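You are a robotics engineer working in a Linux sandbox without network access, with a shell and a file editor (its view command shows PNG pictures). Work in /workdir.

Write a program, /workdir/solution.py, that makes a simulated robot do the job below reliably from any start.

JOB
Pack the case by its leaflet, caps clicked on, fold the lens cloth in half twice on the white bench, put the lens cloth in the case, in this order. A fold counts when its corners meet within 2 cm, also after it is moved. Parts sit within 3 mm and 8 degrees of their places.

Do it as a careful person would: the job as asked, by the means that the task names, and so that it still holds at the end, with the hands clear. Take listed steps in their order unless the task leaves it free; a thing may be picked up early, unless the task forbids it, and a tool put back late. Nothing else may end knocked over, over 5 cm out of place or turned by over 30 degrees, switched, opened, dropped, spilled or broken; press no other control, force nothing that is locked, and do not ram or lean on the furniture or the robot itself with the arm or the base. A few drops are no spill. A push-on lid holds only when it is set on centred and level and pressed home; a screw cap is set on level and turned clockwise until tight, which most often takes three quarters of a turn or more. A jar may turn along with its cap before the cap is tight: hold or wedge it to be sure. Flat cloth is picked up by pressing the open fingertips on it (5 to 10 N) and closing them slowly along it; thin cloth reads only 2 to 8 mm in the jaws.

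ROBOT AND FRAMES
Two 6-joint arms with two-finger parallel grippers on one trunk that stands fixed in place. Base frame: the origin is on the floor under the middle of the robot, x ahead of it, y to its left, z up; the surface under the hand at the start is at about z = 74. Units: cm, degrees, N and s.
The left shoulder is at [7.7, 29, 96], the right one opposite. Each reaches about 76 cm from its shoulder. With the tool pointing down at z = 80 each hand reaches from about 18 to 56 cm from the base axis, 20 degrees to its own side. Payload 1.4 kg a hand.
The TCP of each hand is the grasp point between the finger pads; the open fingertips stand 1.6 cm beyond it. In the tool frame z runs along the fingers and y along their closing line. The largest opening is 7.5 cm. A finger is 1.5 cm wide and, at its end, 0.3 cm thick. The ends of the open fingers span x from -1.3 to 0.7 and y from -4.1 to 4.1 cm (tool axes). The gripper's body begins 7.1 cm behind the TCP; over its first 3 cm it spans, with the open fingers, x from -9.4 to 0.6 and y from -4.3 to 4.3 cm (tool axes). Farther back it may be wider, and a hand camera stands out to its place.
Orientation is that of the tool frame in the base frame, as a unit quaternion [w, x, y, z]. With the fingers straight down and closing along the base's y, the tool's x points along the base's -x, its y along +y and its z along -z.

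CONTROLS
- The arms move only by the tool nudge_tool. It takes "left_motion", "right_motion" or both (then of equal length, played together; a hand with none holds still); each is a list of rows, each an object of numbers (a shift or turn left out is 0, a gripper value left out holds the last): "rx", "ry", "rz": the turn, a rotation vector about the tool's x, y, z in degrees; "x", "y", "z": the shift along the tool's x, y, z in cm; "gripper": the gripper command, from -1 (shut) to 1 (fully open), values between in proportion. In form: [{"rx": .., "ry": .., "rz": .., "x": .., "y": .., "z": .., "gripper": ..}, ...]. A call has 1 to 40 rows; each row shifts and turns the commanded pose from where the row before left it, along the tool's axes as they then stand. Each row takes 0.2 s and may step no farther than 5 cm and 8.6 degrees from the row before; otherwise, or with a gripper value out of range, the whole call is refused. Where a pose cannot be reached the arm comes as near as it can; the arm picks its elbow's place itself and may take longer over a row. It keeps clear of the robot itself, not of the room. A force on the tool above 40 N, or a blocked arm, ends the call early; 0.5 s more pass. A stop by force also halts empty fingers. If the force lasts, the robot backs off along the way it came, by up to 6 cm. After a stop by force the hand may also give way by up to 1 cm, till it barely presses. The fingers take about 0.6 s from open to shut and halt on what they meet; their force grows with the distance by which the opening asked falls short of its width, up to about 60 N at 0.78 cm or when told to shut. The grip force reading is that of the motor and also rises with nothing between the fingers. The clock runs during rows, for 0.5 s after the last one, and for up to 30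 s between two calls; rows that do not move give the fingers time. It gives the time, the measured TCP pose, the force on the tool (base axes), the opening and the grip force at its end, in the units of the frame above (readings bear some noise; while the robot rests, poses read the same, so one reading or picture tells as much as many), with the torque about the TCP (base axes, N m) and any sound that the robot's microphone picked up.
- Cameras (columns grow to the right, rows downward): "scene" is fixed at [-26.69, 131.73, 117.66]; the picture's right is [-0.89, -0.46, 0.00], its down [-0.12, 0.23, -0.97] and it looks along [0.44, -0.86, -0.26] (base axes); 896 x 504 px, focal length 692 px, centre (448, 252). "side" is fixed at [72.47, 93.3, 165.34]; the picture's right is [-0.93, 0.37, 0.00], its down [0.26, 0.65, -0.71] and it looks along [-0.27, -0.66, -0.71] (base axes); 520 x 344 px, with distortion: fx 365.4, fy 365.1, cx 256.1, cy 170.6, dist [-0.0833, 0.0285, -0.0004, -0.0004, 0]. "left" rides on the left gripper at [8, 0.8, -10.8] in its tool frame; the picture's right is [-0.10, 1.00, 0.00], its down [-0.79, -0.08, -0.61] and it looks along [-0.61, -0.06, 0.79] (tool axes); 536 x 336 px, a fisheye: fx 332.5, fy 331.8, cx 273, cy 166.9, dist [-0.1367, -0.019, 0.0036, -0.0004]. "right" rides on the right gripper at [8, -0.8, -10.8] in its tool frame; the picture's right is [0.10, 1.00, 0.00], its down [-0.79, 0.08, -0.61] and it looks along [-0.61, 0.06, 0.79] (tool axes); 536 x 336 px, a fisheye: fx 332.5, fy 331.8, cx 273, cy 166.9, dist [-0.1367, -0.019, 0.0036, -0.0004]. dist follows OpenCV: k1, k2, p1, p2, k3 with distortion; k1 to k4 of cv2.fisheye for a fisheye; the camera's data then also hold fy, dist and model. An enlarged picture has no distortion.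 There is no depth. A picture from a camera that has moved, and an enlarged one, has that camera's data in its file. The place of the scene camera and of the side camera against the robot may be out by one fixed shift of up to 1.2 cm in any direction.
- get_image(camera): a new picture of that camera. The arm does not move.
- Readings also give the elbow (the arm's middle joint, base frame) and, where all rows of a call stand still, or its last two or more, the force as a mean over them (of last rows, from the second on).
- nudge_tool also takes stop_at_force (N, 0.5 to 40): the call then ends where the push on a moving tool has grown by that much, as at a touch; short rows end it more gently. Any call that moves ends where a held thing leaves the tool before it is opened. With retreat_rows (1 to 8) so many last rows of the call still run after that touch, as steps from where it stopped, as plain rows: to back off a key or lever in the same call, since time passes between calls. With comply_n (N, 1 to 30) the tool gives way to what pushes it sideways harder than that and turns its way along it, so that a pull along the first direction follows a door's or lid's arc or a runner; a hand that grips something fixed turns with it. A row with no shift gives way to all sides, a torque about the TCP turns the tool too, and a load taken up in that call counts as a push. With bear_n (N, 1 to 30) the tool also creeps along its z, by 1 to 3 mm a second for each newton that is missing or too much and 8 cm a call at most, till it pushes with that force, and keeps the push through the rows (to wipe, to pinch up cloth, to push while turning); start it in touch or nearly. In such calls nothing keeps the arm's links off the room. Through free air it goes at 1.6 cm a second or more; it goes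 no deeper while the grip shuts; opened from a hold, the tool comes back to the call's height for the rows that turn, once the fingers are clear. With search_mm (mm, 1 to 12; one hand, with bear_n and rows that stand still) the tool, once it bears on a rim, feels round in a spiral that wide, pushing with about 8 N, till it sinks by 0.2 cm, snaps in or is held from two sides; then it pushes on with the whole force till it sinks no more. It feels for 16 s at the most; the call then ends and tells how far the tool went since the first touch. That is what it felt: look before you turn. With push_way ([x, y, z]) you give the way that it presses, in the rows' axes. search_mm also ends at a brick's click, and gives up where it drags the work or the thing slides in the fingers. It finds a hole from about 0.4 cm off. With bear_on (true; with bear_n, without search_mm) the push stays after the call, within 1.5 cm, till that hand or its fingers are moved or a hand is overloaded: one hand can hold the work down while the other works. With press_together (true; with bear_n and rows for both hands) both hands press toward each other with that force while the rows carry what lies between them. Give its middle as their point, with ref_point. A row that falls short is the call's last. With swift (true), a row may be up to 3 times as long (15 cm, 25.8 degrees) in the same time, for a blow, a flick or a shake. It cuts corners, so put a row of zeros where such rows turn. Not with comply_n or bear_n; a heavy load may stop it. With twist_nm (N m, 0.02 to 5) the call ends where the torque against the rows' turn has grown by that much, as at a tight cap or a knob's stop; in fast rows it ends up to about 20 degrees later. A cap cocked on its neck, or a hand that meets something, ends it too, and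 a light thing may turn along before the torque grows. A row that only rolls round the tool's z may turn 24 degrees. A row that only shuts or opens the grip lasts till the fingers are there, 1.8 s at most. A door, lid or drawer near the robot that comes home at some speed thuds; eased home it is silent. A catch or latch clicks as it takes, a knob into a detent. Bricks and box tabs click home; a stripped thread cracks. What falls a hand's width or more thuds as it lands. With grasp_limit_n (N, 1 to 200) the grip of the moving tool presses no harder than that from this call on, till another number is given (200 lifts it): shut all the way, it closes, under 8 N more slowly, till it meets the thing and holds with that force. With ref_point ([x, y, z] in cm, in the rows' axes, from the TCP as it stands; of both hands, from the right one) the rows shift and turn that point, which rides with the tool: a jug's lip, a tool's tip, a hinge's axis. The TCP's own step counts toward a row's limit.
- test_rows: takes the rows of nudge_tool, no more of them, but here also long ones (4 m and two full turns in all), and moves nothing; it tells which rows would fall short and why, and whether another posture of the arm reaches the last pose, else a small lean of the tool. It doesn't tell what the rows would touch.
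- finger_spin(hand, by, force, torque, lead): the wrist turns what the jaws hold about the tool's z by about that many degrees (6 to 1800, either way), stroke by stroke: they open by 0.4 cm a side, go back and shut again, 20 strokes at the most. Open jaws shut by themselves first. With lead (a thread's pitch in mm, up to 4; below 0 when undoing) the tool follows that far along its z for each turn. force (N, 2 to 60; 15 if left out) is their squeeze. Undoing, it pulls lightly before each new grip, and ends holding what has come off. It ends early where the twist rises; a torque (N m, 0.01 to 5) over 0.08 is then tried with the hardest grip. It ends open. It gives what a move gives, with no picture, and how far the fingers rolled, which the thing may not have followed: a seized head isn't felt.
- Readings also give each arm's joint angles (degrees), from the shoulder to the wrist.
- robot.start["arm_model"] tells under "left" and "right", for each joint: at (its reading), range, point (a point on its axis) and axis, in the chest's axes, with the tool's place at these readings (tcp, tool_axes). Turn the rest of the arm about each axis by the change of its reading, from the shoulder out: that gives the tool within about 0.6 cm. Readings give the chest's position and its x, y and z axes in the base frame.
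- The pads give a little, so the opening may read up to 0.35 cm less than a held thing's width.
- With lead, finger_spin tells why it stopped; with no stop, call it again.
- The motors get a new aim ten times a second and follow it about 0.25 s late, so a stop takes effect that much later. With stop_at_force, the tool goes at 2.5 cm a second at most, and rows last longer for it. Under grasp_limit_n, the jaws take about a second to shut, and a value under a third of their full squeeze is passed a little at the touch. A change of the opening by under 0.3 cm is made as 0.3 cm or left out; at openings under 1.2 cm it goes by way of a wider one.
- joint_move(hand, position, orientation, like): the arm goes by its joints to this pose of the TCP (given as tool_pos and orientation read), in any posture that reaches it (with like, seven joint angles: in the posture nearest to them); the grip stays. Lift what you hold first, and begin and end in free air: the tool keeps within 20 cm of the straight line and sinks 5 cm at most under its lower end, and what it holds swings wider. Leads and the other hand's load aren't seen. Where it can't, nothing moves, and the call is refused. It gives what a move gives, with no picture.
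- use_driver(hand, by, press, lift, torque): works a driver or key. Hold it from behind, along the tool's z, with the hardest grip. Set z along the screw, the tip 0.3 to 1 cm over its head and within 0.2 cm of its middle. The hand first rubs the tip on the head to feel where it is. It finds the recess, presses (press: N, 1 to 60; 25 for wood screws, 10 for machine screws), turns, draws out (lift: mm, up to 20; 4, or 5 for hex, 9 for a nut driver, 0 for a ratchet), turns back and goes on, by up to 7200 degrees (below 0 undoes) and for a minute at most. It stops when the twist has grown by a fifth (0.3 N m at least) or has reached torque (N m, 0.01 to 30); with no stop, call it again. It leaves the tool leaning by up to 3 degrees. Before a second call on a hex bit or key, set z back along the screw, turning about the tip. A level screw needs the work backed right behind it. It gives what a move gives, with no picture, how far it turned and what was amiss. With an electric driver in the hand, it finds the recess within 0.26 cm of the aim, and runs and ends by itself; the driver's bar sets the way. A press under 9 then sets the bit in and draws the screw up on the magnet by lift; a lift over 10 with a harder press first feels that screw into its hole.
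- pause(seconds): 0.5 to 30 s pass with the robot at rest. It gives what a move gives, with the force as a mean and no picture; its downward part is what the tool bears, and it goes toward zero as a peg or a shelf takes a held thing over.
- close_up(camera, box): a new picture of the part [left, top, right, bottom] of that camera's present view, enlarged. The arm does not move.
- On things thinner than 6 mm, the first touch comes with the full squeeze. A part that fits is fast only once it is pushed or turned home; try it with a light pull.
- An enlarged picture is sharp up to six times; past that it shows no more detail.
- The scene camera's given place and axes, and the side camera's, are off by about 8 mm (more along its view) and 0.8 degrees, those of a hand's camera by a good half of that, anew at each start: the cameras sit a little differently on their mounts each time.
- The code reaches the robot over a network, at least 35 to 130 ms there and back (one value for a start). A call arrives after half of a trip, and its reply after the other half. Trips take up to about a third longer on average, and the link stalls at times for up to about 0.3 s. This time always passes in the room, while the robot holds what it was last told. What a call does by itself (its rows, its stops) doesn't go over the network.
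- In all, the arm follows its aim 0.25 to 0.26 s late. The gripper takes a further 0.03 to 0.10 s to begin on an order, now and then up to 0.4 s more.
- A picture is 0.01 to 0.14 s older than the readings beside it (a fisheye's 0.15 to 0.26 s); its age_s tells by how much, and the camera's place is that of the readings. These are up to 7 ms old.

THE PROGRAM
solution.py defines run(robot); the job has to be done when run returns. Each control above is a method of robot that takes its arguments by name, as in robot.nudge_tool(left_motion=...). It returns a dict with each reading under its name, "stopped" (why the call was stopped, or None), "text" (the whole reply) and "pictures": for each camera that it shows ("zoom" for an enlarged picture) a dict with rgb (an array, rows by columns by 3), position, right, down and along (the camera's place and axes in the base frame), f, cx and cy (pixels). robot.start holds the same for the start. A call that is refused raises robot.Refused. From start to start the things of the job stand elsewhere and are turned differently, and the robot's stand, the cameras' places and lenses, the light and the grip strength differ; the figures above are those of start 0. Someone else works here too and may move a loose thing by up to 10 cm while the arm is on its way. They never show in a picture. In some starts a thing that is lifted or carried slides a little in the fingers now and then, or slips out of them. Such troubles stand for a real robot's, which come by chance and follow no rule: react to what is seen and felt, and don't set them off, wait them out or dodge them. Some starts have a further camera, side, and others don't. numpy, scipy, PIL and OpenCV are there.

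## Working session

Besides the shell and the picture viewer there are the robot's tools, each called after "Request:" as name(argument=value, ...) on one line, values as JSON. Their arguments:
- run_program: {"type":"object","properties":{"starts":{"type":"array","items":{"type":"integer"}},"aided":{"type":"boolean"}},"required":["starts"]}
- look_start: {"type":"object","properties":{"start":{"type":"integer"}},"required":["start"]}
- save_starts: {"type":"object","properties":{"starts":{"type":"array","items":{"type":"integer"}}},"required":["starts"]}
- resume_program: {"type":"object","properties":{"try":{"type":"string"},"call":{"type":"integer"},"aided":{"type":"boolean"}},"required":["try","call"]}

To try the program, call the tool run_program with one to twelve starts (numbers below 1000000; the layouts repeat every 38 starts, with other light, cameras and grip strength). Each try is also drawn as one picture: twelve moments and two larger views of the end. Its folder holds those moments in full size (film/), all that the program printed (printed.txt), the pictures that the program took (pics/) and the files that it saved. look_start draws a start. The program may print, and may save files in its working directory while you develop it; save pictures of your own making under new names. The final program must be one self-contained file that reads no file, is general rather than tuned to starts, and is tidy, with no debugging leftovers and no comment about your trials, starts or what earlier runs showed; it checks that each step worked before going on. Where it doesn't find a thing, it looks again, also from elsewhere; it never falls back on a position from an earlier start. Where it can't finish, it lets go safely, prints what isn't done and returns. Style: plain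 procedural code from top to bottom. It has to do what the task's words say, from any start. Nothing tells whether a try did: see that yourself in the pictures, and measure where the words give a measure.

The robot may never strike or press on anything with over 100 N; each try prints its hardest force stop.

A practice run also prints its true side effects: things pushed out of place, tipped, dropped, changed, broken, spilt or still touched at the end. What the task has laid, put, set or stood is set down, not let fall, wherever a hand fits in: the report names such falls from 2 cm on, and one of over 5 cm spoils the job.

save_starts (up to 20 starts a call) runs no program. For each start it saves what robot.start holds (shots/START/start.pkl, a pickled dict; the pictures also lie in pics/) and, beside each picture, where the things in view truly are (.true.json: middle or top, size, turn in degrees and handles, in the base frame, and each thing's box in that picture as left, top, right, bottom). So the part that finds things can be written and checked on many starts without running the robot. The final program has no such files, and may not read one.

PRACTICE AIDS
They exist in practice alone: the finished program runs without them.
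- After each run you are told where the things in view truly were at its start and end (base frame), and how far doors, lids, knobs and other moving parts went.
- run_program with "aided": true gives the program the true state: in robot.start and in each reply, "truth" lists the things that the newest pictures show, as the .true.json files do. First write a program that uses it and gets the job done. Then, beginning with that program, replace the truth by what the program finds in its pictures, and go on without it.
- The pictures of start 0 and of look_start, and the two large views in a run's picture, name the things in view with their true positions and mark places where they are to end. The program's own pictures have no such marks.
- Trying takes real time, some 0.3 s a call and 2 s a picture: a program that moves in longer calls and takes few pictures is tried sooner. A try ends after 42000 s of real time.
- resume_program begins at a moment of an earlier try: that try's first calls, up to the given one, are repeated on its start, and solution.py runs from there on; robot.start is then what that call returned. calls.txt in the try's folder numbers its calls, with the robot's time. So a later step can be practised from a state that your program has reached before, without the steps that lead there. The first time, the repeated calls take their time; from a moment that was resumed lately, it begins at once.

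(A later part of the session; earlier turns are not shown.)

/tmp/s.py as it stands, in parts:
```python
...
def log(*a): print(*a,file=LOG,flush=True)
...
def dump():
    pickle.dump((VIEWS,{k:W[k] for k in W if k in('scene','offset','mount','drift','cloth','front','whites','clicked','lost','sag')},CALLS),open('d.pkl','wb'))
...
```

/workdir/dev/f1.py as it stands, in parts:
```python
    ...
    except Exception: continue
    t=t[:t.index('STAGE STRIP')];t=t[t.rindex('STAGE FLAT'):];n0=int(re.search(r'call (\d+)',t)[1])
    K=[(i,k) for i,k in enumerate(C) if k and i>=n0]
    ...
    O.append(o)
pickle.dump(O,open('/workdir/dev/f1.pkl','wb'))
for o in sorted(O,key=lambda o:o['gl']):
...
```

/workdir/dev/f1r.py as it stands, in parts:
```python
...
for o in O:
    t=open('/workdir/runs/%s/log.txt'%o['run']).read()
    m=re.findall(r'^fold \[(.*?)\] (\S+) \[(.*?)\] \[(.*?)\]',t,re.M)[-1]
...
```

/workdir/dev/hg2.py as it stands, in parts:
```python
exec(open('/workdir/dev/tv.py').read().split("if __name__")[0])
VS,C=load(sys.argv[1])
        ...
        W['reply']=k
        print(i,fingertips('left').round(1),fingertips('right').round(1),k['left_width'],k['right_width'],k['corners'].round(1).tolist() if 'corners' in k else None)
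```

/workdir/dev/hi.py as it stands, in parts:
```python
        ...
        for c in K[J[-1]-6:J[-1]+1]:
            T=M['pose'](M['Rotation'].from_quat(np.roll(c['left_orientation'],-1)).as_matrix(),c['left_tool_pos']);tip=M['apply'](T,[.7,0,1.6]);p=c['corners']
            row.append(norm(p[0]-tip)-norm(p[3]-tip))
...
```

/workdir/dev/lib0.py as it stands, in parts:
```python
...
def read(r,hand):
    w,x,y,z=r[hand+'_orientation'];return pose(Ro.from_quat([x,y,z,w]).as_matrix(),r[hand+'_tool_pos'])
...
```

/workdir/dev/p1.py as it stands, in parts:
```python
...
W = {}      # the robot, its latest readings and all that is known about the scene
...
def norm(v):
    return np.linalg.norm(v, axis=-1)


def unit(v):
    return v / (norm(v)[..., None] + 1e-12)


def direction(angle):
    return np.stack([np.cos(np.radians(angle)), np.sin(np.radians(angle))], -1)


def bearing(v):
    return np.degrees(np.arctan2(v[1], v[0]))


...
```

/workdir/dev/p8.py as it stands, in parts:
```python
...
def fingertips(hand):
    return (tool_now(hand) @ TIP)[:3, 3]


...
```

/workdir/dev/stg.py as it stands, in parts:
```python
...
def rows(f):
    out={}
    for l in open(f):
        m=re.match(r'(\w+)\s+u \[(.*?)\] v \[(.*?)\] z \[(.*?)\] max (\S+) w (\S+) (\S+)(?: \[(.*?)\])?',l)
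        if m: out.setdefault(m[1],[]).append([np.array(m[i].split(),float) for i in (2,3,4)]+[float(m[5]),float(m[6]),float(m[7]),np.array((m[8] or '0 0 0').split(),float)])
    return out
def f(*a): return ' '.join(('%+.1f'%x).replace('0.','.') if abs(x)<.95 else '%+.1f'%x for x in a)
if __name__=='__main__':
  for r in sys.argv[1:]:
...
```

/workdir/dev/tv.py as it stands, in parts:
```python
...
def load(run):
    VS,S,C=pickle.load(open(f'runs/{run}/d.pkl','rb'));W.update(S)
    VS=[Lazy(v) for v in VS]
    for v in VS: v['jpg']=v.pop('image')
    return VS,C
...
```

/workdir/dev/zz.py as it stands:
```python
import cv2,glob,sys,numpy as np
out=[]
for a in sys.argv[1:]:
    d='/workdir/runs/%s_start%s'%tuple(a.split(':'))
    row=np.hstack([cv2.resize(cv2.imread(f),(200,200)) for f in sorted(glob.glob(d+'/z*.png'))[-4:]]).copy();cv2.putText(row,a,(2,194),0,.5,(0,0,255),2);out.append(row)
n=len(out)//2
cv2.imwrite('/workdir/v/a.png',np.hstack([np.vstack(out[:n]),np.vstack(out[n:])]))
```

```bash
cd /workdir/dev; cat > hg3.py <<'E'
exec(open('/workdir/dev/tv.py').read().split("if __name__")[0])
import re
O=pickle.load(open('/workdir/dev/f1.pkl','rb'));out=[]
for o in O:
    VS,C=load(o['run']);t=open('/workdir/runs/%s/log.txt'%o['run']).read()
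    t=t[:t.index('STAGE STRIP')];t=t[t.rindex('STAGE FLAT'):];n0=int(re.search(r'call (\d+)',t)[1])
    K=[k for i,k in enumerate(C) if k and i>=n0 and 'corners' in k]
    shut=next(j for j,k in enumerate(K) if k['left_width']<1 and k['right_width']<1)
    lnd=max(j for j,k in enumerate(K[:shut]) if k['left_width']>3.5 and k['right_width']>3.5)
    hang=next(j for j,k in enumerate(K) if j>shut and k['left_tool_pos'][2]>88)
    rel=next(j for j,k in enumerate(K) if j>hang and k['left_width']>3)
    c=K[0]['corners'];a=unit((c[2]+c[3]-c[0]-c[1]));l=unit(c[0]+c[3]-c[1]-c[2])
    def tip(j,h): W['reply']=K[j];return fingertips(h)
    o['dl']=(K[lnd]['corners']-c)@a;o['ds']=(K[shut]['corners']-K[lnd]['corners'])@a
    h=K[hang]['corners'];o['hl']=h[3,2]-h[0,2];o['hr']=h[2,2]-h[1,2]
    o['tipl']=[(tip(j,'left')-(c[0]+c[3])/2)@a-o['visl'] for j in (lnd-2,lnd-1,lnd,shut)]
    o['tipi']=[-(tip(j,'left')-(c[0]+c[3])/2)@l for j in (lnd-2,lnd-1,lnd,shut)]
    o['wl0']=K[lnd]['left_width']
    g=[]
    for j in (rel-4,rel-3,rel-2,rel-1,rel+1):
        c=K[j]['corners'];U=unit((c[1]+c[2]-c[0]-c[3])[:2]);v=c[:,:2]@direction(bearing(U)-90);g.append(v[0]-v[3])
    o['g']=g
pickle.dump(O,open('/workdir/dev/f1b.pkl','wb'))
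import stg
for o in sorted(O,key=lambda o:o['gl']):
    print(o['run'][:3],'L%02d'%o['L'],'gl',stg.f(o['gl']),'lay',stg.f(*o['g']),'hang',stg.f(o['hl'],o['hr']),'land',stg.f(*o['dl'][[0,3]]),'shut',stg.f(*o['ds'][[0,3]]),'tip',stg.f(*o['tipl']),'vis',stg.f(o['visl']),'w%.1f'%o['wl0'])
E
python3 hg3.py
```

```text
123 L30 gl -.8 lay -.9 -.8 -.9 -.8 -.8 hang +.9 +.1 land +.1 -.3 shut +1.5 -1.9 tip +.3 +.3 -.0 +.1 vis -.7 w4.0
128 L22 gl -.6 lay -.7 -.6 -.6 -.6 -.6 hang +1.1 +.3 land +.2 -.3 shut +1.7 -1.6 tip +.3 +.2 +.1 +.1 vis +1.2 w4.3
123 L31 gl -.5 lay -.4 -.6 -.5 -.5 -.5 hang +.6 +.2 land +.1 -.3 shut +2.0 -1.5 tip +.4 +.3 +.1 +.2 vis -.2 w4.0
123 L33 gl -.5 lay -.6 -.6 -.5 -.5 -.5 hang +.7 +.3 land +.2 -.2 shut +1.9 -1.7 tip +.3 +.2 +.1 +.2 vis -.5 w4.1
124 L31 gl -.5 lay -.6 -.6 -.6 -.6 -.6 hang +.7 -.3 land +.1 -.2 shut +1.9 -1.5 tip +.4 +.6 +.4 +.2 vis -.0 w4.0
120 L31 gl -.4 lay -.4 -.4 -.4 -.3 -.4 hang +.7 +.3 land +.0 -.2 shut +1.7 -1.8 tip +.4 +.3 +.2 +.1 vis -.2 w4.0
127 L31 gl -.4 lay -.6 -.6 -.5 -.5 -.4 hang +.6 +.3 land +.1 -.2 shut +2.0 -1.5 tip +.4 +.5 +.3 +.3 vis -.3 w4.0
128 L07 gl -.4 lay -.8 -.9 -.7 -.6 -.4 hang +.2 +.2 land +.0 +.0 shut +1.8 -2.1 tip +.1 +.1 -.3 -.2 vis -.5 w4.0
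128 L09 gl -.4 lay -.3 -.4 -.4 -.4 -.4 hang +.4 +.5 land +.0 +.0 shut +1.9 -1.8 tip +.3 +.4 +.3 +.2 vis -.2 w4.3
120 L34 gl -.3 lay -.3 -.3 -.4 -.3 -.3 hang +.5 +.2 land +.0 +.0 shut +1.8 -2.0 tip +.4 +.4 +.3 +.1 vis -.6 w4.3
125 L26 gl -.3 lay -.4 -.4 -.3 -.3 -.3 hang +.5 -.4 land +.1 -.3 shut +1.9 -1.4 tip +.4 +.4 +.2 +.2 vis -.3 w4.0
120 L11 gl -.3 lay -.3 -.3 -.2 -.3 -.3 hang +.7 -.2 land +.1 -.2 shut +1.7 -1.7 tip +.4 +.4 +.1 +.2 vis +.7 w4.2
120 L07 gl -.2 lay -.1 -.2 -.2 -.2 -.2 hang +.6 -4.3 land +.2 +.0 shut +1.7 -1.7 tip +.3 +.1 +.0 +.2 vis -.1 w4.2
123 L09 gl -.2 lay -.1 -.2 -.2 -.2 -.2 hang +.2 +.1 land +.1 -.3 shut +2.0 -1.3 tip +.3 +.4 +.2 +.4 vis +.1 w4.0
125 L22 gl -.2 lay -.4 -.4 -.4 -.3 -.3 hang +1.1 +.2 land +.0 +.0 shut +1.8 -2.0 tip +.4 +.4 +.4 -.0 vis +.0 w4.3
127 L07 gl -.2 lay -.1 -.2 -.2 -.2 -.2 hang +.7 -.8 land +.0 -.2 shut +1.7 -1.7 tip +.4 +.4 +.1 +.2 vis +.1 w4.0
124 L07 gl -.2 lay -.0 -.2 -.3 -.3 -.2 hang +.5 -2.8 land +.3 -.2 shut +1.6 -1.6 tip +.3 +.1 +.0 +.2 vis -.1 w4.0
120 L16 gl -.1 lay +.0 +.1 -.0 -.0 -.0 hang +.3 +.2 land -.0 -.3 shut +1.5 -1.9 tip +.4 +.3 -.1 -.1 vis -.7 w4.0
120 L30 gl -.1 lay -.2 -.2 -.2 -.2 -.1 hang +1.1 +.1 land +.0 -.3 shut +1.8 -1.5 tip +.4 +.3 +.1 +.0 vis -.7 w4.0
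121 L31 gl -.1 lay -.1 -.1 -.2 -.2 -.1 hang +.5 +.4 land -.0 -.3 shut +2.1 -1.5 tip +.6 +.7 +.4 +.4 vis -.0 w4.3
121 L33 gl -.1 lay -.1 -.1 -.1 -.1 -.1 hang +.9 +.2 land +.1 -.2 shut +1.8 -1.6 tip +.5 +.4 +.3 +.4 vis -.5 w4.0
124 L30 gl -.1 lay -.1 -.1 -.0 +.0 -.1 hang +.6 +.1 land +.1 -.3 shut +1.7 -1.9 tip +.4 +.3 +.2 +.1 vis -.8 w4.2
121 L26 gl +.0 lay -.1 -.2 -.0 +.0 -.0 hang +.5 -.4 land +.2 +.0 shut +1.6 -1.8 tip +.4 +.5 +.4 +.2 vis -.4 w4.2
123 L22 gl +.0 lay +.0 -.1 -.1 +.0 +.0 hang +1.0 +.3 land +.0 +.0 shut +1.7 -2.0 tip +.2 +.1 +.0 -.1 vis +.2 w4.3
123 L26 gl +.0 lay +.1 +.1 -.0 +.0 +.0 hang +.5 -.4 land +.1 -.1 shut +1.6 -1.7 tip +.3 +.2 +.1 +.1 vis -.3 w4.3
124 L09 gl +.0 lay +.2 +.1 -.0 +.0 +.0 hang +.4 +.1 land +.1 +.0 shut +1.8 -1.8 tip +.4 +.4 +.1 +.1 vis -.1 w4.0
124 L11 gl +.0 lay +.1 -.1 -.0 +.1 +.0 hang +.8 -.3 land +.0 +.0 shut +1.6 -2.0 tip +.4 +.5 +.3 -.1 vis -.4 w4.3
124 L26 gl +.0 lay +.1 -.1 -.1 +.1 +.0 hang +.4 -.3 land +.1 -.0 shut +1.8 -1.8 tip +.5 +.4 +.3 +.2 vis -.3 w4.2
125 L09 gl +.0 lay +.2 +.1 +.1 +.0 +.0 hang +.4 +.1 land +.0 -.3 shut +1.9 -1.4 tip +.3 +.6 +.2 +.3 vis -.2 w4.0
127 L22 gl +.0 lay +.2 +.1 +.1 +.0 +.0 hang +.9 +.1 land +.1 -.3 shut +1.6 -1.8 tip +.3 +.3 +.1 +.1 vis +.5 w4.0
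128 L31 gl +.0 lay +.1 -.1 -.1 +.0 +.0 hang +1.3 +.4 land +.0 -.4 shut +1.8 -1.4 tip +.3 +.3 +.1 +.1 vis -.1 w4.0
124 L22 gl +.1 lay +.0 +.0 +.1 +.1 +.1 hang +.4 +.2 land +.0 +.0 shut +1.7 -2.1 tip +.3 +.4 +.3 -.1 vis +.3 w4.3
125 L11 gl +.1 lay -.1 -.1 -.0 +.0 +.1 hang +.8 -.3 land +.1 -.4 shut +1.7 -1.6 tip +.4 +.5 +.2 +.1 vis -.3 w4.0
127 L31 gl +.1 lay +.2 -.0 -.0 +.0 +.0 hang +.7 +.2 land +.2 -.2 shut +1.7 -1.4 tip +.4 +.5 +.3 +.4 vis -.4 w4.0
127 L31 gl +.1 lay +.1 -.1 +.2 +.1 +.1 hang +.7 +.1 land +.2 -.1 shut +1.4 -2.0 tip +.3 +.4 +.1 +.2 vis +.4 w4.0
127 L22 gl +.1 lay +.2 +.1 +.1 +.0 +.0 hang +.5 +.2 land +.1 +.0 shut +1.6 -2.1 tip +.4 +.4 +.3 -.1 vis +.4 w4.3
127 L07 gl +.1 lay +.3 -.0 -.1 -.0 +.1 hang +.7 -.3 land +.0 -.2 shut +1.8 -1.8 tip +.4 +.3 +.0 -.0 vis -.6 w4.0
128 L30 gl +.1 lay +.3 +.1 +.2 +.2 +.1 hang +1.0 +.1 land -.0 -.3 shut +1.8 -1.7 tip +.4 +.4 +.1 +.2 vis -.7 w4.0
121 L30 gl +.2 lay +.1 +.1 +.2 +.3 +.2 hang +.9 +.2 land +.1 -.3 shut +1.7 -1.6 tip +.5 +.4 +.3 +.2 vis -.6 w4.2
128 L33 gl +.2 lay +.1 +.0 -.0 +.2 +.2 hang +.5 +.4 land -.2 +.0 shut +1.7 -1.4 tip +.4 +.3 +.1 +.2 vis -.2 w4.0
120 L26 gl +.2 lay +.8 +.1 +.2 +.2 +.2 hang +.5 -.3 land +.1 -.1 shut +1.7 -1.8 tip +.3 +.3 +.1 +.2 vis -.2 w4.1
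121 L07 gl +.2 lay +.2 +.2 +.2 +.2 +.2 hang +.8 -.5 land +.0 -.3 shut +1.8 -1.5 tip +.4 +.5 +.2 +.2 vis -.0 w4.0
121 L11 gl +.2 lay +.3 +.1 +.2 +.1 +.2 hang +.8 -.4 land +.0 -.0 shut +1.6 -1.8 tip +.4 +.5 +.5 +.1 vis -.5 w4.3
121 L22 gl +.2 lay +.4 +.3 +.3 +.3 +.2 hang +.4 +.3 land +.0 -.0 shut +1.8 -1.9 tip +.4 +.4 +.3 -.1 vis +.4 w4.3
123 L07 gl +.2 lay +.3 +.2 +.2 +.2 +.2 hang +.7 -.6 land +.1 -.2 shut +1.7 -1.8 tip +.3 +.1 -.2 -.2 vis -.2 w4.0
124 L16 gl +.2 lay +.1 +.2 +.2 +.2 +.2 hang +.5 +.3 land +.0 -.0 shut +1.5 -1.9 tip +.4 +.3 +.2 -.1 vis -.8 w4.3
125 L30 gl +.2 lay +.1 +.0 +.2 +.1 +.2 hang +.9 +.1 land +.1 -.3 shut +1.6 -2.0 tip +.3 +.3 +.0 +.0 vis -.8 w4.0
125 L33 gl +.2 lay -.4 -.3 -.0 +.2 +.2 hang +.5 +.2 land +.2 -.1 shut +1.8 -1.6 tip +.4 +.3 +.2 +.3 vis -.3 w4.0
127 L07 gl +.2 lay +.8 +.3 +.3 +.3 +.2 hang +.6 -2.2 land +.0 -.3 shut +2.2 -1.3 tip +.4 +.5 +.1 +.2 vis +.2 w4.0
120 L04 gl +.3 lay +.3 +.3 +.2 +.2 +.3 hang +.5 -.4 land +.2 -.2 shut +1.5 -1.9 tip +.4 +.2 -.0 +.1 vis -1.0 w4.0
124 L33 gl +.3 lay +.4 +.2 +.2 +.2 +.3 hang +.9 +.2 land -.0 -.3 shut +1.9 -1.7 tip +.4 +.5 +.3 +.3 vis -.5 w4.0
120 L09 gl +.3 lay +.2 +.3 +.3 +.3 +.3 hang +.5 +.1 land +.0 -.1 shut +1.7 -2.0 tip +.4 +.3 +.1 -.0 vis +.0 w4.0
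120 L33 gl +.3 lay +.7 +.1 +.2 +.2 +.3 hang +.5 +.2 land +.0 +.0 shut +1.0 -1.5 tip +.5 +.5 +.4 -.0 vis -.3 w4.3
121 L04 gl +.3 lay +.2 +.1 +.2 +.2 +.3 hang +.3 +.0 land +.1 -.3 shut +1.6 -1.6 tip +.4 +.3 +.1 +.1 vis -.8 w4.0
123 L04 gl +.3 lay +.4 +.4 +.3 +.3 +.3 hang +.6 -.3 land +.2 +.0 shut +1.5 -2.1 tip +.1 +.2 -.0 -.0 vis -1.0 w4.2
123 L11 gl +.3 lay +.5 +.4 +.3 +.3 +.3 hang +.8 -.4 land +.1 -.2 shut +1.5 -1.7 tip +.2 +.3 -.0 -.0 vis -.6 w4.0
125 L04 gl +.3 lay +.4 +.2 +.3 +.3 +.3 hang +.6 -.3 land +.1 -.2 shut +1.3 -2.0 tip +.3 +.3 -.1 -.2 vis -.9 w4.0
125 L16 gl +.3 lay +.3 +.3 +.3 +.3 +.3 hang +.5 +.3 land -.0 +.0 shut +1.5 -2.1 tip +.3 +.3 +.2 -.1 vis -1.0 w4.3
127 L22 gl +.3 lay +.4 +.5 +.5 +.4 +.4 hang +.4 +.4 land +.1 -.4 shut +1.7 -1.7 tip +.3 +.2 -.0 -.1 vis +.8 w4.0
128 L04 gl +.3 lay +.2 +.2 +.3 +.3 +.3 hang +.5 -.2 land +.1 -.1 shut +1.4 -2.3 tip +.3 +.3 +.0 -.1 vis -1.1 w4.0
128 L16 gl +.3 lay -.4 -.3 -.0 +.3 +.3 hang +.4 +.3 land -.1 +.0 shut +1.7 -2.1 tip +.3 +.3 +.1 -.0 vis -1.1 w4.3
120 L22 gl +.4 lay +.4 +.2 +.3 +.4 +.4 hang +1.2 +.2 land +.2 -.2 shut +1.6 -1.6 tip +.5 +.3 -.0 +.1 vis +.2 w4.0
121 L16 gl +.5 lay +1.0 +.7 +.7 +.6 +.6 hang +.3 +.0 land +.0 +.0 shut +1.7 -2.0 tip +.4 +.4 +.3 +.1 vis -1.0 w4.3
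123 L16 gl +.5 lay +.6 +.5 +.6 +.4 +.5 hang +.5 +.1 land +.0 +.0 shut +1.5 -2.2 tip +.2 +.3 +.1 -.2 vis -.8 w4.3
123 L28 gl +.5 lay +.5 +.5 +.4 +.5 +.5 hang +1.0 -.1 land +.2 -.2 shut +1.4 -1.8 tip +.4 +.1 -.1 +.1 vis -.4 w4.0
124 L04 gl +.5 lay +.8 +.8 +.5 +.6 +.5 hang +.4 -.2 land +.1 -.2 shut +1.7 -1.7 tip +.4 +.3 +.1 +.0 vis -1.0 w4.0
125 L28 gl +.5 lay +.9 +.9 +.9 +.5 +.5 hang +1.0 -.2 land +.3 -.5 shut +1.4 -1.7 tip +.3 +.1 +.0 +.1 vis -.7 w4.2
127 L07 gl +.5 lay +.6 +.5 +.4 +.5 +.5 hang +.7 -.5 land +.0 +.0 shut +1.7 -1.9 tip +.3 +.5 +.3 -.0 vis -.3 w4.3
128 L26 gl +.5 lay +1.0 +.8 +.7 +.5 +.6 hang +.5 +.3 land +.1 -.2 shut +1.8 -1.7 tip +.3 +.3 +.1 +.2 vis -.4 w4.0
121 L28 gl +.6 lay +1.5 +.5 +.5 +.5 +.5 hang +.6 -.1 land +.1 -.2 shut +1.9 -1.7 tip +.4 +.4 +.2 +.1 vis -.5 w4.0
125 L37 gl +.6 lay +1.4 +.5 +.5 +.4 +.5 hang +.4 -.2 land +.1 +.0 shut +1.4 -2.0 tip +.4 +.5 +.4 -.1 vis -1.2 w4.3
127 L22 gl +.6 lay +1.4 +.8 +.6 +.6 +.6 hang +.7 -.5 land +.0 +.0 shut +2.0 -2.1 tip +.4 +.5 +.4 +.1 vis +.5 w4.3
128 L37 gl +.6 lay +.7 +.4 +.5 +.6 +.6 hang +.4 -.1 land +.1 +.0 shut +1.5 -2.2 tip +.3 +.3 +.2 +.1 vis -1.2 w4.2
120 L28 gl +.7 lay +1.8 +.6 +.7 +.7 +.7 hang +.6 -.1 land +.1 -.1 shut +1.5 -2.1 tip +.4 +.2 +.1 -.1 vis -.5 w4.0
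125 L07 gl +.7 lay +1.8 +1.1 +.7 +.7 +.7 hang +.4 -1.1 land +.1 -.2 shut +1.7 -1.7 tip +.4 +.3 -.1 +.1 vis +.1 w4.2
128 L28 gl +.7 lay +.7 +.8 +.7 +.6 +.6 hang +1.1 -.1 land +.2 -.1 shut +1.4 -2.1 tip +.1 -.2 -.3 -.2 vis -.8 w4.0
121 L09 gl +.8 lay +.9 +.7 +.8 +.7 +.8 hang +.4 +.1 land +.2 -.0 shut +1.5 -2.0 tip +.5 +.4 +.3 +.0 vis +.0 w4.1
121 L37 gl +.8 lay +1.8 +1.4 +.9 +.7 +.8 hang +.4 -.2 land +.0 +.0 shut +1.3 -2.1 tip +.5 +.1 +.0 -.1 vis -1.2 w4.3
124 L37 gl +.8 lay +.9 +.9 +.8 +.8 +.8 hang +.4 -.1 land +.0 +.0 shut +1.8 -1.9 tip +.3 +.3 +.2 +.1 vis -1.1 w4.3
124 L28 gl +.9 lay +1.7 +.9 +.8 +.9 +.9 hang +.9 -.2 land +.0 -.2 shut +1.6 -2.0 tip +.5 +.3 +.2 -.1 vis -.6 w4.0
123 L37 gl +1.1 lay +2.4 +1.5 +1.2 +1.1 +1.1 hang +.2 +.1 land +.0 +.0 shut +1.9 -1.7 tip +.2 +.4 +.3 -.2 vis -1.2 w4.3
125 L31 gl +1.1 lay +2.4 +2.2 +1.7 +1.0 +1.1 hang +.7 +.3 land +.0 +.0 shut +2.3 -1.7 tip +.4 +.6 +.5 +.4 vis -.1 w4.3
128 L11 gl +1.4 lay +1.6 +1.3 +1.4 +1.5 +1.4 hang +.7 +.2 land +.1 -.3 shut +1.7 -1.7 tip +.5 +.4 +.1 +.1 vis -.5 w4.0
127 L31 gl +5.2 lay +6.5 +5.9 +5.1 +4.9 +5.1 hang +4.4 -.6 land +.1 -.3 shut +2.7 -3.3 tip +.3 +.5 +.3 +.4 vis -.4 w4.0
```

```bash
cd /workdir/dev; python3 - <<'E'
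import glob,re,collections,numpy as np,os,time
D=collections.defaultdict(list)
for f in glob.glob('/workdir/runs/*/printed.txt'):
    m=re.search(r'fold 1 gap (\S+) (\S+) shear (\S+) (\S+)',open(f).read())
    if m: D[int(f.split('/')[3].split('_')[0])].append([float(x) for x in m.groups()]+[os.path.getmtime(f)])
for r in sorted(D):
    a=np.array(D[r]);print(r,time.strftime('%d %H:%M',time.gmtime(a[0,4])),'gl',*np.sort(a[:,0]),'| gr %.2f %.2f s %.2f'%(np.median(a[:,1]),a[:,1].std(),np.median(a[:,3])))
E
ls -l --time-style=+%d_%H:%M p8_v1[5-9].py p8_v2?.py | awk '{print $6,$7}'
```

```text
54 03 14:06 gl -0.5 0.1 0.1 0.2 0.3 0.3 0.4 | gr -0.10 1.62 s -0.80
56 03 14:47 gl -0.3 0.5 0.6 0.7 0.7 0.7 0.9 | gr -0.10 0.16 s -0.50
68 03 21:31 gl -2.6 -2.6 -2.3 -2.1 -1.7 | gr -0.10 0.11 s -1.70
69 03 21:45 gl 0.2 0.4 0.5 0.5 1.0 1.3 1.4 | gr -0.10 0.82 s -0.30
70 03 21:59 gl 0.4 0.5 0.6 0.9 0.9 1.0 1.2 1.2 1.4 1.7 1.7 1.8 | gr -0.10 0.26 s -0.15
71 03 22:13 gl -0.5 -0.1 -0.0 0.5 0.6 1.6 1.8 2.0 2.1 2.2 2.2 2.4 | gr -0.10 0.21 s -0.10
74 03 22:36 gl -0.2 -0.1 -0.1 0.0 0.0 0.1 0.4 0.5 0.5 0.7 1.1 1.3 | gr -0.10 0.20 s -0.50
77 03 22:55 gl -0.9 -0.3 -0.2 -0.1 0.0 -0.0 0.1 0.1 0.1 | gr -0.20 1.14 s -0.60
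83 04 04:34 gl -0.3 -0.1 0.3 0.4 0.6 0.7 0.7 | gr -0.30 0.35 s -0.50
86 04 05:13 gl -0.5 -0.5 -0.0 0.4 0.4 0.9 | gr -0.10 1.13 s -0.55
87 04 05:27 gl -0.3 -0.2 0.0 0.2 0.4 0.5 0.5 0.8 | gr -0.05 0.42 s -0.55
90 04 05:54 gl -0.8 0.0 0.2 0.4 0.9 0.9 | gr 0.05 0.95 s -0.75
91 04 06:39 gl -0.1 0.1 0.1 0.2 0.3 0.5 0.6 0.7 0.9 0.9 0.9 | gr -0.10 0.14 s -0.40
92 04 06:53 gl -2.8 -1.4 -0.3 -0.3 -0.2 -0.1 0.2 0.2 0.3 0.3 0.4 1.0 | gr 0.00 0.27 s -0.75
94 04 07:49 gl -0.3 -0.1 -0.1 0.0 0.1 0.2 0.3 0.4 0.4 0.5 0.6 0.9 | gr -0.10 0.14 s -0.60
95 04 08:11 gl -0.9 -0.2 -0.0 0.2 0.3 0.6 0.7 0.9 0.9 0.9 0.9 | gr -0.10 0.68 s -0.60
96 04 08:52 gl -0.3 -0.1 0.4 0.6 0.6 0.7 0.7 0.9 1.0 2.3 | gr -0.20 1.03 s -0.20
97 04 09:16 gl -2.5 0.0 0.0 0.3 0.5 0.5 1.0 | gr -0.10 0.29 s -0.40
100 04 10:45 gl 0.3 0.4 0.7 0.7 0.7 1.3 | gr -0.05 0.41 s -0.45
101 04 11:04 gl -0.4 -0.1 0.2 0.3 0.5 0.7 0.7 0.9 | gr 0.05 0.22 s -0.40
102 04 11:31 gl -0.4 -0.2 -0.0 -0.0 0.1 0.3 0.4 0.6 0.9 | gr -0.20 0.54 s -0.50
103 04 12:01 gl -0.1 -0.0 0.3 0.3 0.4 0.6 0.6 0.7 0.8 | gr 0.00 0.21 s -0.50
104 04 12:26 gl -2.1 -2.1 -0.2 -0.2 -0.1 0.2 0.8 0.9 1.0 1.1 | gr 0.00 0.17 s -0.65
106 04 13:38 gl -0.5 -0.1 0.0 0.0 0.2 0.2 0.2 0.4 0.6 0.7 | gr -0.10 0.55 s -0.50
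107 04 14:05 gl -0.2 -0.1 -0.1 -0.0 0.3 0.3 0.4 0.5 0.7 0.7 0.8 0.9 | gr 0.00 0.55 s -0.60
108 04 14:26 gl -0.8 -0.2 -0.1 -0.1 -0.0 0.1 0.2 0.5 0.7 1.1 1.1 1.7 | gr -0.05 1.00 s -0.60
109 04 14:49 gl -0.3 0.0 0.1 0.1 0.2 0.2 0.2 0.2 0.4 0.5 0.7 1.3 | gr -0.05 0.21 s -0.55
110 04 15:46 gl -0.5 -0.1 0.3 0.3 0.5 0.5 0.6 0.6 0.7 0.8 1.5 3.7 | gr -0.05 0.21 s -0.40
112 04 17:39 gl -0.0 0.0 0.1 0.2 0.3 0.3 0.4 0.4 0.6 0.8 0.9 1.4 | gr -0.05 0.18 s -0.50
113 04 18:37 gl -0.7 -0.6 -0.2 0.1 0.4 0.4 0.5 0.6 0.8 0.9 0.9 1.4 | gr -0.20 0.67 s -0.15
117 04 21:20 gl -1.3 -0.6 -0.5 -0.4 0.0 0.3 0.3 0.4 0.5 0.6 0.7 0.8 | gr -0.10 0.15 s -0.45
118 04 22:32 gl -2.9 -2.6 -0.5 -0.3 0.2 0.5 0.5 0.5 0.6 0.6 0.7 0.8 | gr -0.20 0.21 s -0.35
119 04 23:22 gl -0.1 -0.1 0.0 -0.0 -0.0 0.2 0.4 0.5 0.8 0.8 1.9 | gr -0.20 0.39 s -0.20
120 05 00:07 gl -0.4 -0.3 -0.3 -0.2 -0.1 -0.0 0.2 0.3 0.3 0.3 0.4 0.7 | gr -0.10 0.10 s -0.50
121 05 00:27 gl -0.1 -0.1 -0.0 0.2 0.2 0.2 0.2 0.3 0.5 0.6 0.8 0.8 | gr -0.15 0.20 s -0.40
123 05 01:44 gl -0.8 -0.5 -0.5 -0.2 0.0 0.0 0.2 0.3 0.3 0.5 0.5 1.1 | gr -0.15 0.18 s -0.45
124 05 02:06 gl -0.6 -0.2 -0.1 0.0 0.0 0.0 0.1 0.2 0.3 0.5 0.8 0.9 | gr -0.20 0.29 s -0.40
125 05 02:28 gl -0.3 -0.3 0.0 0.1 0.2 0.2 0.3 0.3 0.5 0.5 0.7 1.1 | gr -0.10 0.10 s -0.40
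127 05 04:14 gl -0.4 -0.2 0.0 0.0 0.0 0.1 0.1 0.2 0.4 0.5 0.6 5.1 | gr -0.05 0.46 s -0.60
128 05 05:13 gl -0.6 -0.4 -0.4 0.0 0.1 0.2 0.3 0.3 0.6 0.6 0.6 1.4 | gr -0.20 0.17 s -0.20
04_16:04 p8_v15.py
04_17:52 p8_v16.py
04_18:53 p8_v17.py
04_21:42 p8_v18.py
04_22:43 p8_v19.py
04_23:52 p8_v20.py
05_00:11 p8_v21.py
05_01:28 p8_v22.py
05_01:52 p8_v23.py
05_02:10 p8_v24.py
05_02:30 p8_v25.py
05_04:52 p8_v26.py
05_05:01 p8_v27.py
```

```bash
cd /workdir/dev; grep -n "^HEM" p8_v2[2-7].py | cut -c1-60; cat > opt.py <<'E'
import stg,glob,numpy as np,sys
H={'124':(2.5,.1),'125':(2.5,-.3),'128':(2.7,-.1)}
H.update(eval(sys.argv[1]) if len(sys.argv)>1 else {})
C=[]
for r,h in H.items():
    for d in sorted(glob.glob('/workdir/runs/%s_*'%r)):
        R=stg.rows(d+'/log.txt')
        if 'rel2' not in R: continue
        u,v,z,*o=R['rel2'][0];c=np.c_[u,v,z];c[1:3,:2]+=h;C.append(c)
C=np.array(C);rng=np.random.default_rng(0);N=rng.normal(size=(200,1,1,2))*.3
print('rows hem u, cols hem v',np.arange(-.4,.61,.2).round(1))
for hu in (2.1,2.3,2.5,2.7,2.9):
    s=''
    for hv in np.arange(-.4,.61,.2):
        ok=[]
        for drift in ((0,0),(-.26,-.25)):
            c=np.tile(C,(200,1,1,1));c[:,:,1:3,:2]+=N+np.array(drift)-(hu,hv)
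            D=np.linalg.norm(c[:,:,:,None]-c[:,:,None],axis=-1)
            ok.append([D[:,:,[0,1,2,3],[1,2,3,0]].max(-1)<2,D.max((-1,-2))<2])
        ok=np.all(ok,0);s+='  %.2f/%.2f'%(ok[0].mean(),ok[1].mean())
    print(hu,s)
E
python3 opt.py
```

```text
p8_v22.py:20:HEM = np.array([3, .33])    # how far a scooped
p8_v23.py:20:HEM = np.array([2.85, .1])  # how far a scooped
p8_v24.py:21:HEM = np.array([2.85, 0])   # how far a scooped
p8_v25.py:21:HEM = np.array([2.6, -.1])  # how far a scooped
p8_v26.py:21:HEM = np.array([2.7, -.1])  # how far a scooped
p8_v27.py:22:HEM = np.array([2.7, -.1])  # how far a scooped
rows hem u, cols hem v [-0.4 -0.2  0.   0.2  0.4  0.6]
2.1   0.76/0.65  0.79/0.69  0.80/0.69  0.79/0.68  0.77/0.64  0.73/0.59
2.3   0.78/0.68  0.81/0.71  0.82/0.71  0.81/0.70  0.79/0.67  0.75/0.61
2.5   0.78/0.68  0.81/0.70  0.83/0.71  0.82/0.69  0.81/0.65  0.76/0.60
2.7   0.77/0.63  0.80/0.66  0.82/0.66  0.82/0.65  0.80/0.61  0.75/0.55
2.9   0.73/0.56  0.77/0.59  0.79/0.59  0.79/0.57  0.77/0.53  0.72/0.48
```

```bash
cd /workdir/dev; python3 opt.py "{'124':(2.85,.1),'125':(2.85,0)}"; cat ../runs/128_start5196/log.txt | cut -c1-160 | tail -32; python3 zz.py 128:5175 128:5196 128:5179 128:5198 128:5190 128:5177
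```

```text
rows hem u, cols hem v [-0.4 -0.2  0.   0.2  0.4  0.6]
2.1   0.68/0.54  0.73/0.59  0.76/0.63  0.77/0.63  0.76/0.61  0.72/0.57
2.3   0.73/0.61  0.77/0.66  0.79/0.69  0.80/0.69  0.79/0.67  0.76/0.63
2.5   0.76/0.66  0.80/0.70  0.82/0.72  0.82/0.72  0.82/0.70  0.79/0.66
2.7   0.77/0.67  0.80/0.70  0.83/0.72  0.83/0.72  0.83/0.70  0.80/0.66
2.9   0.76/0.64  0.80/0.68  0.82/0.69  0.83/0.69  0.83/0.67  0.80/0.62
STAGE STRIP call 77 206.4 423 (array([46.5 , 19.57]), 89.44908905029297, 13.922410011291504, 27.89531898498535)
strip   u [28.3  0.1  0.  28.1] v [ 0.3 -0.1  0.  -0.4] z [0.2 0.2 0.1 0.1] max 28.3 w 7.49 7.46 [14.7 -2.  16.5] 77
cost fold the strip 0.5
aim leans [ 0. 35.  0.] [ 0. 40.  0.]
cost look at the cloth 0.7
aim right [32.49 12.75] [32.54 12.9 ]
cost look at the cloth 0.7
aim left [32.62 26.67] [32.52 26.67]
landed2 u [28.3  0.1  0.  28.1] v [ 0.3 -0.1  0.  -0.4] z [0.2 0.2 0.1 0.1] max 28.3 w 5.88 5.85 [ 0.  -2.4 -0.1] 92
aim jam left 0.87
aim jam left 0.92
shut2   u [27.9  2.6  2.2 27.8] v [ 0.  -0.9 -0.6 -0.7] z [0.2 1.  0.2 0.1] max 25.7 w 0.92 0.39 [ 2.9 -2.6  0.6] 100
aim behind 1.0 0.0
lifted2 u [28.   3.1  0.4 27.8] v [ 0.  -0.9 -1.5 -0.7] z [0.2 5.  0.1 0.1] max 27.6 w 0.92 0.39 [ 3.4 -2.6  4.6] 103
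cost look at the cloth 0.7
aim left [32.62 26.67] [32.56 25.87]
landed2 u [27.9  0.3 -0.1 27.8] v [ 0.1 -1.5 -0.9 -0.7] z [0.2 1.  0.1 0.1] max 28.0 w 5.9 0.39 [ 0.3 -3.4 -0. ] 115
shut2   u [27.4  2.9  2.9 27.5] v [ 0.5 -2.  -1.6 -0.4] z [0.2 1.  1.2 0.1] max 24.7 w 0.37 0.39 [ 2.5 -3.5 -0.1] 119
aim behind 0.0 0.0
lifted2 u [27.4  3.4  3.4 27.5] v [ 0.5 -2.  -1.6 -0.4] z [0.2 4.9 5.2 0.1] max 24.7 w 0.36 0.39 [ 3.1 -3.6  3.9] 122
way2    u [13.5 -1.2 -1.2 13.6] v [ 3.7 -2.  -1.6  2.7] z [ 0.2 11.3 11.5  0.1] max 19.3 w 0.36 0.39 [-1.2 -3.7 10.4] 126
aim far [47.53 28.03] 89.44908905029297 None [48.05 15.05] [48.2  30.47]
aim far [48.2  30.47] 96.21526387284607 None [48.11 15.6 ] [46.44 30.93]
aim far [46.44 30.93] 98.16489524198232 [45.88 30.65] [48.18 15.3 ] [45.99 30.56]
aim far [45.88 30.65] 98.53400665469596 [46.   30.82] [49.53 15.75] [47.24 31.  ]
aim far [46.   30.82] 103.16775134200564 3.0
laid2   u [13.6 11.  11.  13.8] v [4.4 2.6 3.  3.3] z [0.2 2.1 2.3 0.1] max 3.7 w 0.36 0.39 [11.   1.1  0.9] 139
free2   u [13.6  9.7  9.9 13.7] v [4.5 3.6 3.7 3.4] z [0.2 1.9 2.1 0.1] max 4.4 w 3.46 3.48 [10.9  1.1  5.8] 144
borne2  u [13.6 10.  10.2 13.7] v [4.5 3.8 4.  3.5] z [0.2 1.9 2.  0.1] max 4.1 w 1.16 1.18 [ 7.9  0.4 -0.1] 155
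stroked2 u [12.7 12.7 12.4 13. ] v [4.6 5.2 5.6 3.6] z [0.1 1.6 1.4 0. ] max 2.5 w 7.21 7.22 [10.1  0.9  6.8] 157
rel2    u [13.5 13.7 13.6 13.7] v [4.5 5.3 5.5 3.5] z [0.1 1.5 1.4 0. ] max 2.4 w 1.23 7.22 [8.3 0.4 7. ] 166
STAGE PACKET call 173 344.9 771 (array([43.39, 22.84]), 108.4349479675293, 14.757988929748535, 15.311386108398438)
```

View /workdir/v/a.png

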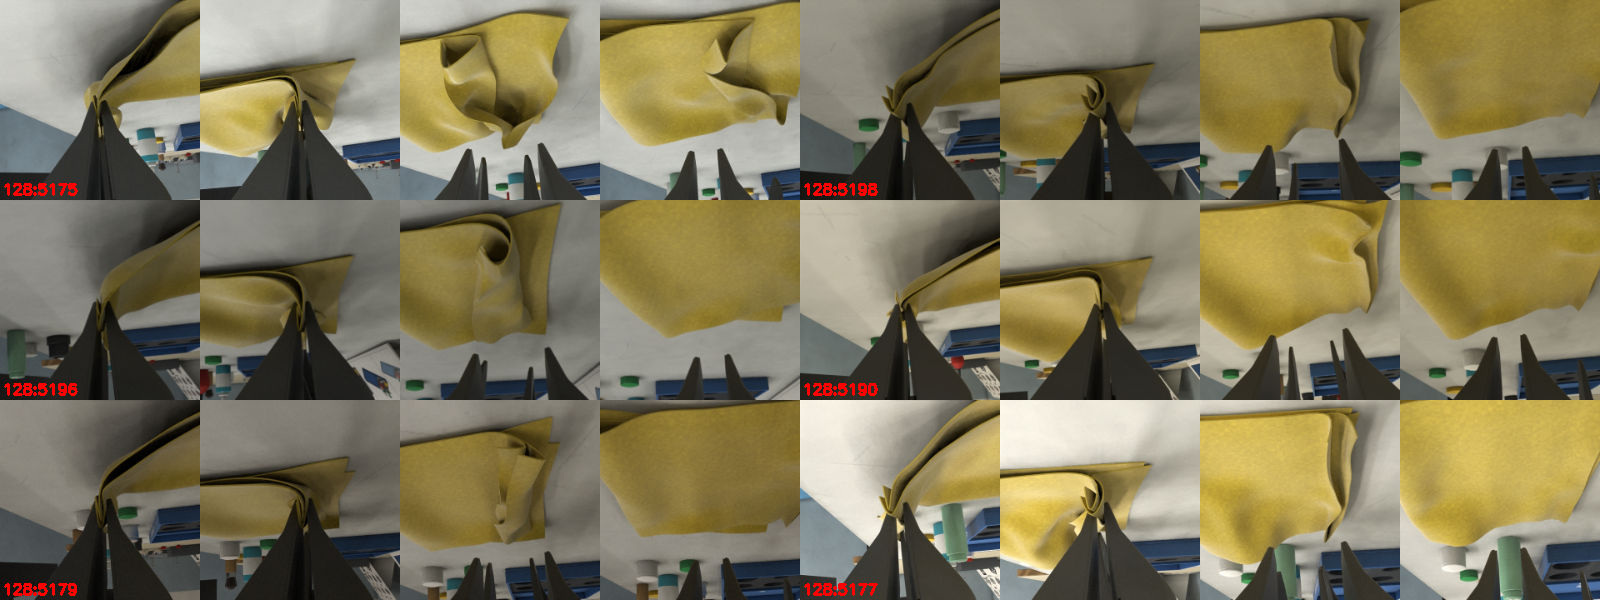

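```bash
cd /workdir/dev; cat > sv3.py <<'E'
import stg,glob,sys,re,numpy as np
rows=[]
for r in sys.argv[1:]:
    for d in sorted(glob.glob('/workdir/runs/%s_*'%r)):
        R=stg.rows(d+'/log.txt');t=open(d+'/log.txt').read()
        if 'rel2' not in R: continue
        A=re.findall(r'aim far \[.*?\] (\S+) (.*)',t[:t.index('laid2')]);L=np.array([float(a[0]) for a in A])
        seen=''.join('-' if a[1].startswith('None None') else 'r' if a[1].startswith('None') else 'l' if a[1].endswith('None') else 'b' for a in A[:-1])
        pk=re.search(r'STAGE PACKET.*\]\), (\S+), (\S+), (\S+)\)',t);pk=np.array(pk.groups(),float) if pk else np.zeros(3)
        P={k:R[k][-1 if k in('landed2','shut2') else 0] for k in ('landed2','shut2','way2','laid2','free2','stroked2','rel2')}
        pv={k:(p[1][1]+p[1][2]-p[1][0]-p[1][3])/2 for k,p in P.items()}
        curl=(P['landed2'][1][1:3].mean()-P['landed2'][6][1])-(P['shut2'][1][1:3].mean()-P['shut2'][6][1])
        dr=P['way2'][1][[0,3]].mean()
        jump=pv['rel2']-pv['laid2']
        rows.append((jump,d.split('/')[-1].replace('_start',':')+' x%d'%len(R['shut2'])+' curl %s Pv %s drift %s line %.0f %s %s pk %+.0f %.1f %.1f z %s w %.2f'%(stg.f(curl),stg.f(*[pv[k] for k in ('laid2','free2','stroked2','rel2')]),stg.f(dr),L[0],' '.join('%+3.0f'%x for x in L[1:]-L[0]),seen,pk[0]-L[0],pk[1],pk[2],stg.f(*P['free2'][2][1:3]),P['shut2'][4])))
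for p,s in sorted(rows): print('%+.1f'%p,s)
E
python3 sv3.py 124 125 128
```

```text
Traceback (most recent call last):
  File "/workdir/dev/sv3.py", line 7, in <module>
    A=re.findall(r'aim far \[.*?\] (\S+) (.*)',t[:t.index('laid2')]);L=np.array([float(a[0]) for a in A])
                                                                                 ~~~~~^^^^^^
ValueError: could not convert string to float: 'None'
```

```bash
cd /workdir/dev; grep "aim far" ../runs/124_start4374/log.txt; python3 sv3.py 125 127 128
```

```text
aim far [50.65 21.5 ] None 3.0
aim far [50.65 21.5 ] None 3.0
aim far [50.65 21.5 ] [50.1  21.55] 3.0
aim far [50.1  21.55] [50.26 21.58] 3.0
aim far [50.26 21.58] None 3.0
-0.1 125:4455 x1 curl -.0 Pv +.2 +.2 +.1 +.1 drift +.2 line 89  +0  -2  -2  -2 -llb pk -5 14.9 13.5 z +1.6 +1.9 w 0.49
+0.2 128:5201 x1 curl +.6 Pv -.2 -.4 +.1 -.1 drift +1.0 line 89  +1  +1  -2  -6 rrbb pk -8 14.3 14.7 z +1.4 +.4 w 0.39
+0.2 125:4472 x1 curl +.6 Pv -.5 -.4 -.1 -.2 drift +.8 line 89  +0  +1  +0  +1 -bbb pk -3 14.5 14.9 z +.4 +1.7 w 0.31
+0.3 125:4468 x1 curl +1.0 Pv -.3 +.0 +.0 +.0 drift +1.8 line 89  +0  +5  +7  +3 -bbb pk -9 13.5 14.2 z +1.5 +1.6 w 0.39
+0.3 125:4407 x1 curl +.4 Pv +.3 +.5 +.6 +.5 drift +.9 line 110  +0  -1  +1  -0 -lbb pk -4 14.2 14.0 z +1.9 +2.1 w 0.45
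+0.3 125:4477 x1 curl +.7 Pv -.5 -.3 -.2 -.3 drift -.1 line 89  +0  -2  +0  -2 -rbb pk -10 14.3 13.5 z +1.7 +1.1 w 0.32
+0.3 125:4474 x1 curl +.1 Pv -.0 +.2 +.4 +.3 drift -.3 line 110  -5  -5  -1  -1 llbb pk -4 14.6 13.8 z +1.5 +1.9 w 0.44
+0.3 128:5172 x1 curl +.2 Pv -.5 -.7 -.1 -.1 drift +2.1 line 80  +3  +5  +5  +5 rbbb pk -4 14.2 13.8 z +1.7 +.9 w 0.39
+0.3 125:4462 x1 curl +.2 Pv -.5 -.3 -.1 -.2 drift +1.2 line 89  +2  +2  +5  +4 rrbb pk -1 13.8 13.8 z +1.9 +2.0 w 0.44
+0.3 127:5076 x1 curl +.1 Pv -.2 +.2 +.2 +.2 drift +2.2 line 88  +0  +4  +5  +4 -rbb pk -4 14.1 14.1 z +.3 +1.7 w 0.32
+0.4 128:5184 x1 curl +.1 Pv -.1 -.0 +.2 +.2 drift +2.1 line 89  +4  +4  +4  +3 rbbb pk -4 13.8 13.7 z +1.9 +2.0 w 0.37
+0.4 128:5194 x1 curl +.1 Pv -.1 +.1 +.2 +.3 drift +1.5 line 89  +0  +3  +4  +4 -bbb pk -7 14.0 13.5 z +1.7 +1.8 w 0.47
+0.6 127:5061 x1 curl +.1 Pv +.4 +.6 +.8 +.9 drift +2.8 line 88  +0  +5  +4  +1 -rbb pk -5 14.5 14.2 z +.5 +1.8 w 0.32
+0.6 128:5177 x1 curl +.4 Pv -.4 +.1 +.3 +.2 drift +.8 line 90  +0  +2  +2  +2 -bbb pk -3 14.3 13.8 z +1.7 +2.0 w 0.46
+0.6 127:5152 x1 curl +.2 Pv -.4 +.1 +.2 +.2 drift +2.1 line 89  +2  +3  +3  +2 rrbb pk +1 14.7 14.0 z +1.7 +1.9 w 0.38
+0.7 125:4450 x2 curl +.1 Pv +.4 +.9 +1.1 +1.1 drift +1.2 line 80  +0  +1  +1  -0 -bbb pk -4 15.0 13.9 z +1.6 +1.7 w 0.49
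+0.7 128:5190 x1 curl +.3 Pv -.8 -.1 +.0 -.0 drift +2.9 line 89  +5  +6  +5  +4 rrbb pk +1 14.8 14.2 z +.7 +1.9 w 0.31
+0.7 128:5205 x1 curl +.3 Pv -.6 -.2 +.2 +.1 drift +1.7 line 90  +0  +0  +5  +6 -rbb pk -5 13.8 13.9 z +1.6 +1.9 w 0.45
+0.8 125:4479 x1 curl +.3 Pv -.3 +.2 +.6 +.5 drift +.8 line 90  +0  -1  -1  -1 -rbb pk -2 14.5 13.6 z +1.7 +1.9 w 0.48
+0.8 127:5038 x1 curl +.4 Pv -.1 +.6 +.8 +.8 drift +1.0 line 89  +0  +0  +1  +1 --bb pk +1 15.2 13.5 z +1.6 +1.9 w 0.44
+0.8 125:4457 x1 curl -.1 Pv -.2 +.2 +.6 +.6 drift +.9 line 88  +0  -2  +0  +1 -lbb pk +2 14.2 13.8 z +1.5 +2.0 w 0.46
+0.9 127:5114 x1 curl +1.3 Pv -1.3 -.7 -.3 -.4 drift -.1 line 80  +0  -5  +0  +2 -lbb pk -3 13.7 13.6 z +.3 +.6 w 0.40
+0.9 128:5199 x1 curl +.5 Pv -1.1 -.2 -.1 -.2 drift +2.4 line 91  +3  +4  +6  +3 rrbb pk -1 14.5 14.0 z +1.6 +1.5 w 0.35
+1.0 127:5123 x2 curl -.2 Pv +1.7 +2.5 +2.5 +2.7 drift +1.2 line 91  +5  +6 +10 +11 rrbb pk +2 15.3 14.1 z +1.8 +.3 w 0.30
+1.0 128:5198 x1 curl +.2 Pv +.1 +.8 +1.1 +1.1 drift +2.2 line 89  +3  +3  +7  +6 rrbb pk +1 14.5 13.8 z +1.6 +2.0 w 0.45
+1.1 125:4476 x1 curl +.5 Pv -.3 +.5 +.9 +.8 drift +3.1 line 89  +6  +7  +6  +5 rrbb pk +7 14.1 14.1 z +1.7 +1.6 w 0.40
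+1.2 128:5175 x1 curl +1.6 Pv -.6 +.4 +.5 +.6 drift +3.2 line 79  +3  +4  +2  -1 rbbb pk -5 14.8 14.7 z +.5 +.6 w 0.31
+1.2 127:5023 x1 curl +1.1 Pv -1.5 -.3 -.2 -.2 drift +.8 line 80  +0  +3  +3  +2 -bbb pk -8 14.1 14.1 z +.3 +.3 w 0.40
+1.4 128:5179 x1 curl +.4 Pv -.0 +.9 +1.5 +1.3 drift +3.1 line 88  +7  +8  +6  +6 rrbb pk -0 14.4 14.4 z +2.0 +1.4 w 0.41
+1.4 125:4453 x1 curl +.5 Pv +.6 +1.7 +1.9 +2.0 drift +1.4 line 88  +0  +0  +2  +1 --bb pk +0 14.6 14.8 z +1.4 +1.0 w 0.40
+1.4 127:5085 x12 curl -.1 Pv +1.5 +3.0 +3.2 +2.9 drift +2.9 line 98  +4 +13 +11 +13 brbl pk +9 16.2 14.0 z +1.2 +.1 w 0.63
+1.4 127:5047 x1 curl +.2 Pv -5.0 -4.9 -4.2 -3.6 drift +.7 line 89  +0  -1  +3  +2 -rbb pk +1 13.5 14.2 z +1.3 +1.9 w 0.87
+1.6 127:5161 x1 curl +.9 Pv -.9 +.3 +.5 +.7 drift +2.3 line 91  +3  +3  +6  +5 rrbb pk +2 14.1 13.7 z +1.4 +.6 w 0.29
+2.5 128:5196 x2 curl +.5 Pv -1.1 -.3 +1.3 +1.4 drift +3.2 line 89  +7  +9  +9 +14 rrbb pk +19 14.8 15.3 z +1.9 +2.1 w 0.37
+2.5 127:5137 x1 curl +.8 Pv -.5 +.5 +1.9 +2.0 drift +2.1 line 78  +0  +2  +5  +7 -rbb pk +12 14.7 15.2 z +2.0 +1.4 w 0.34
+2.7 127:5099 x1 curl +1.6 Pv -1.6 -1.1 -.8 +1.0 drift +3.8 line 80  +6  +6  +5 +10 rrrb pk +3 14.9 15.8 z +.3 +.4 w 0.46
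```

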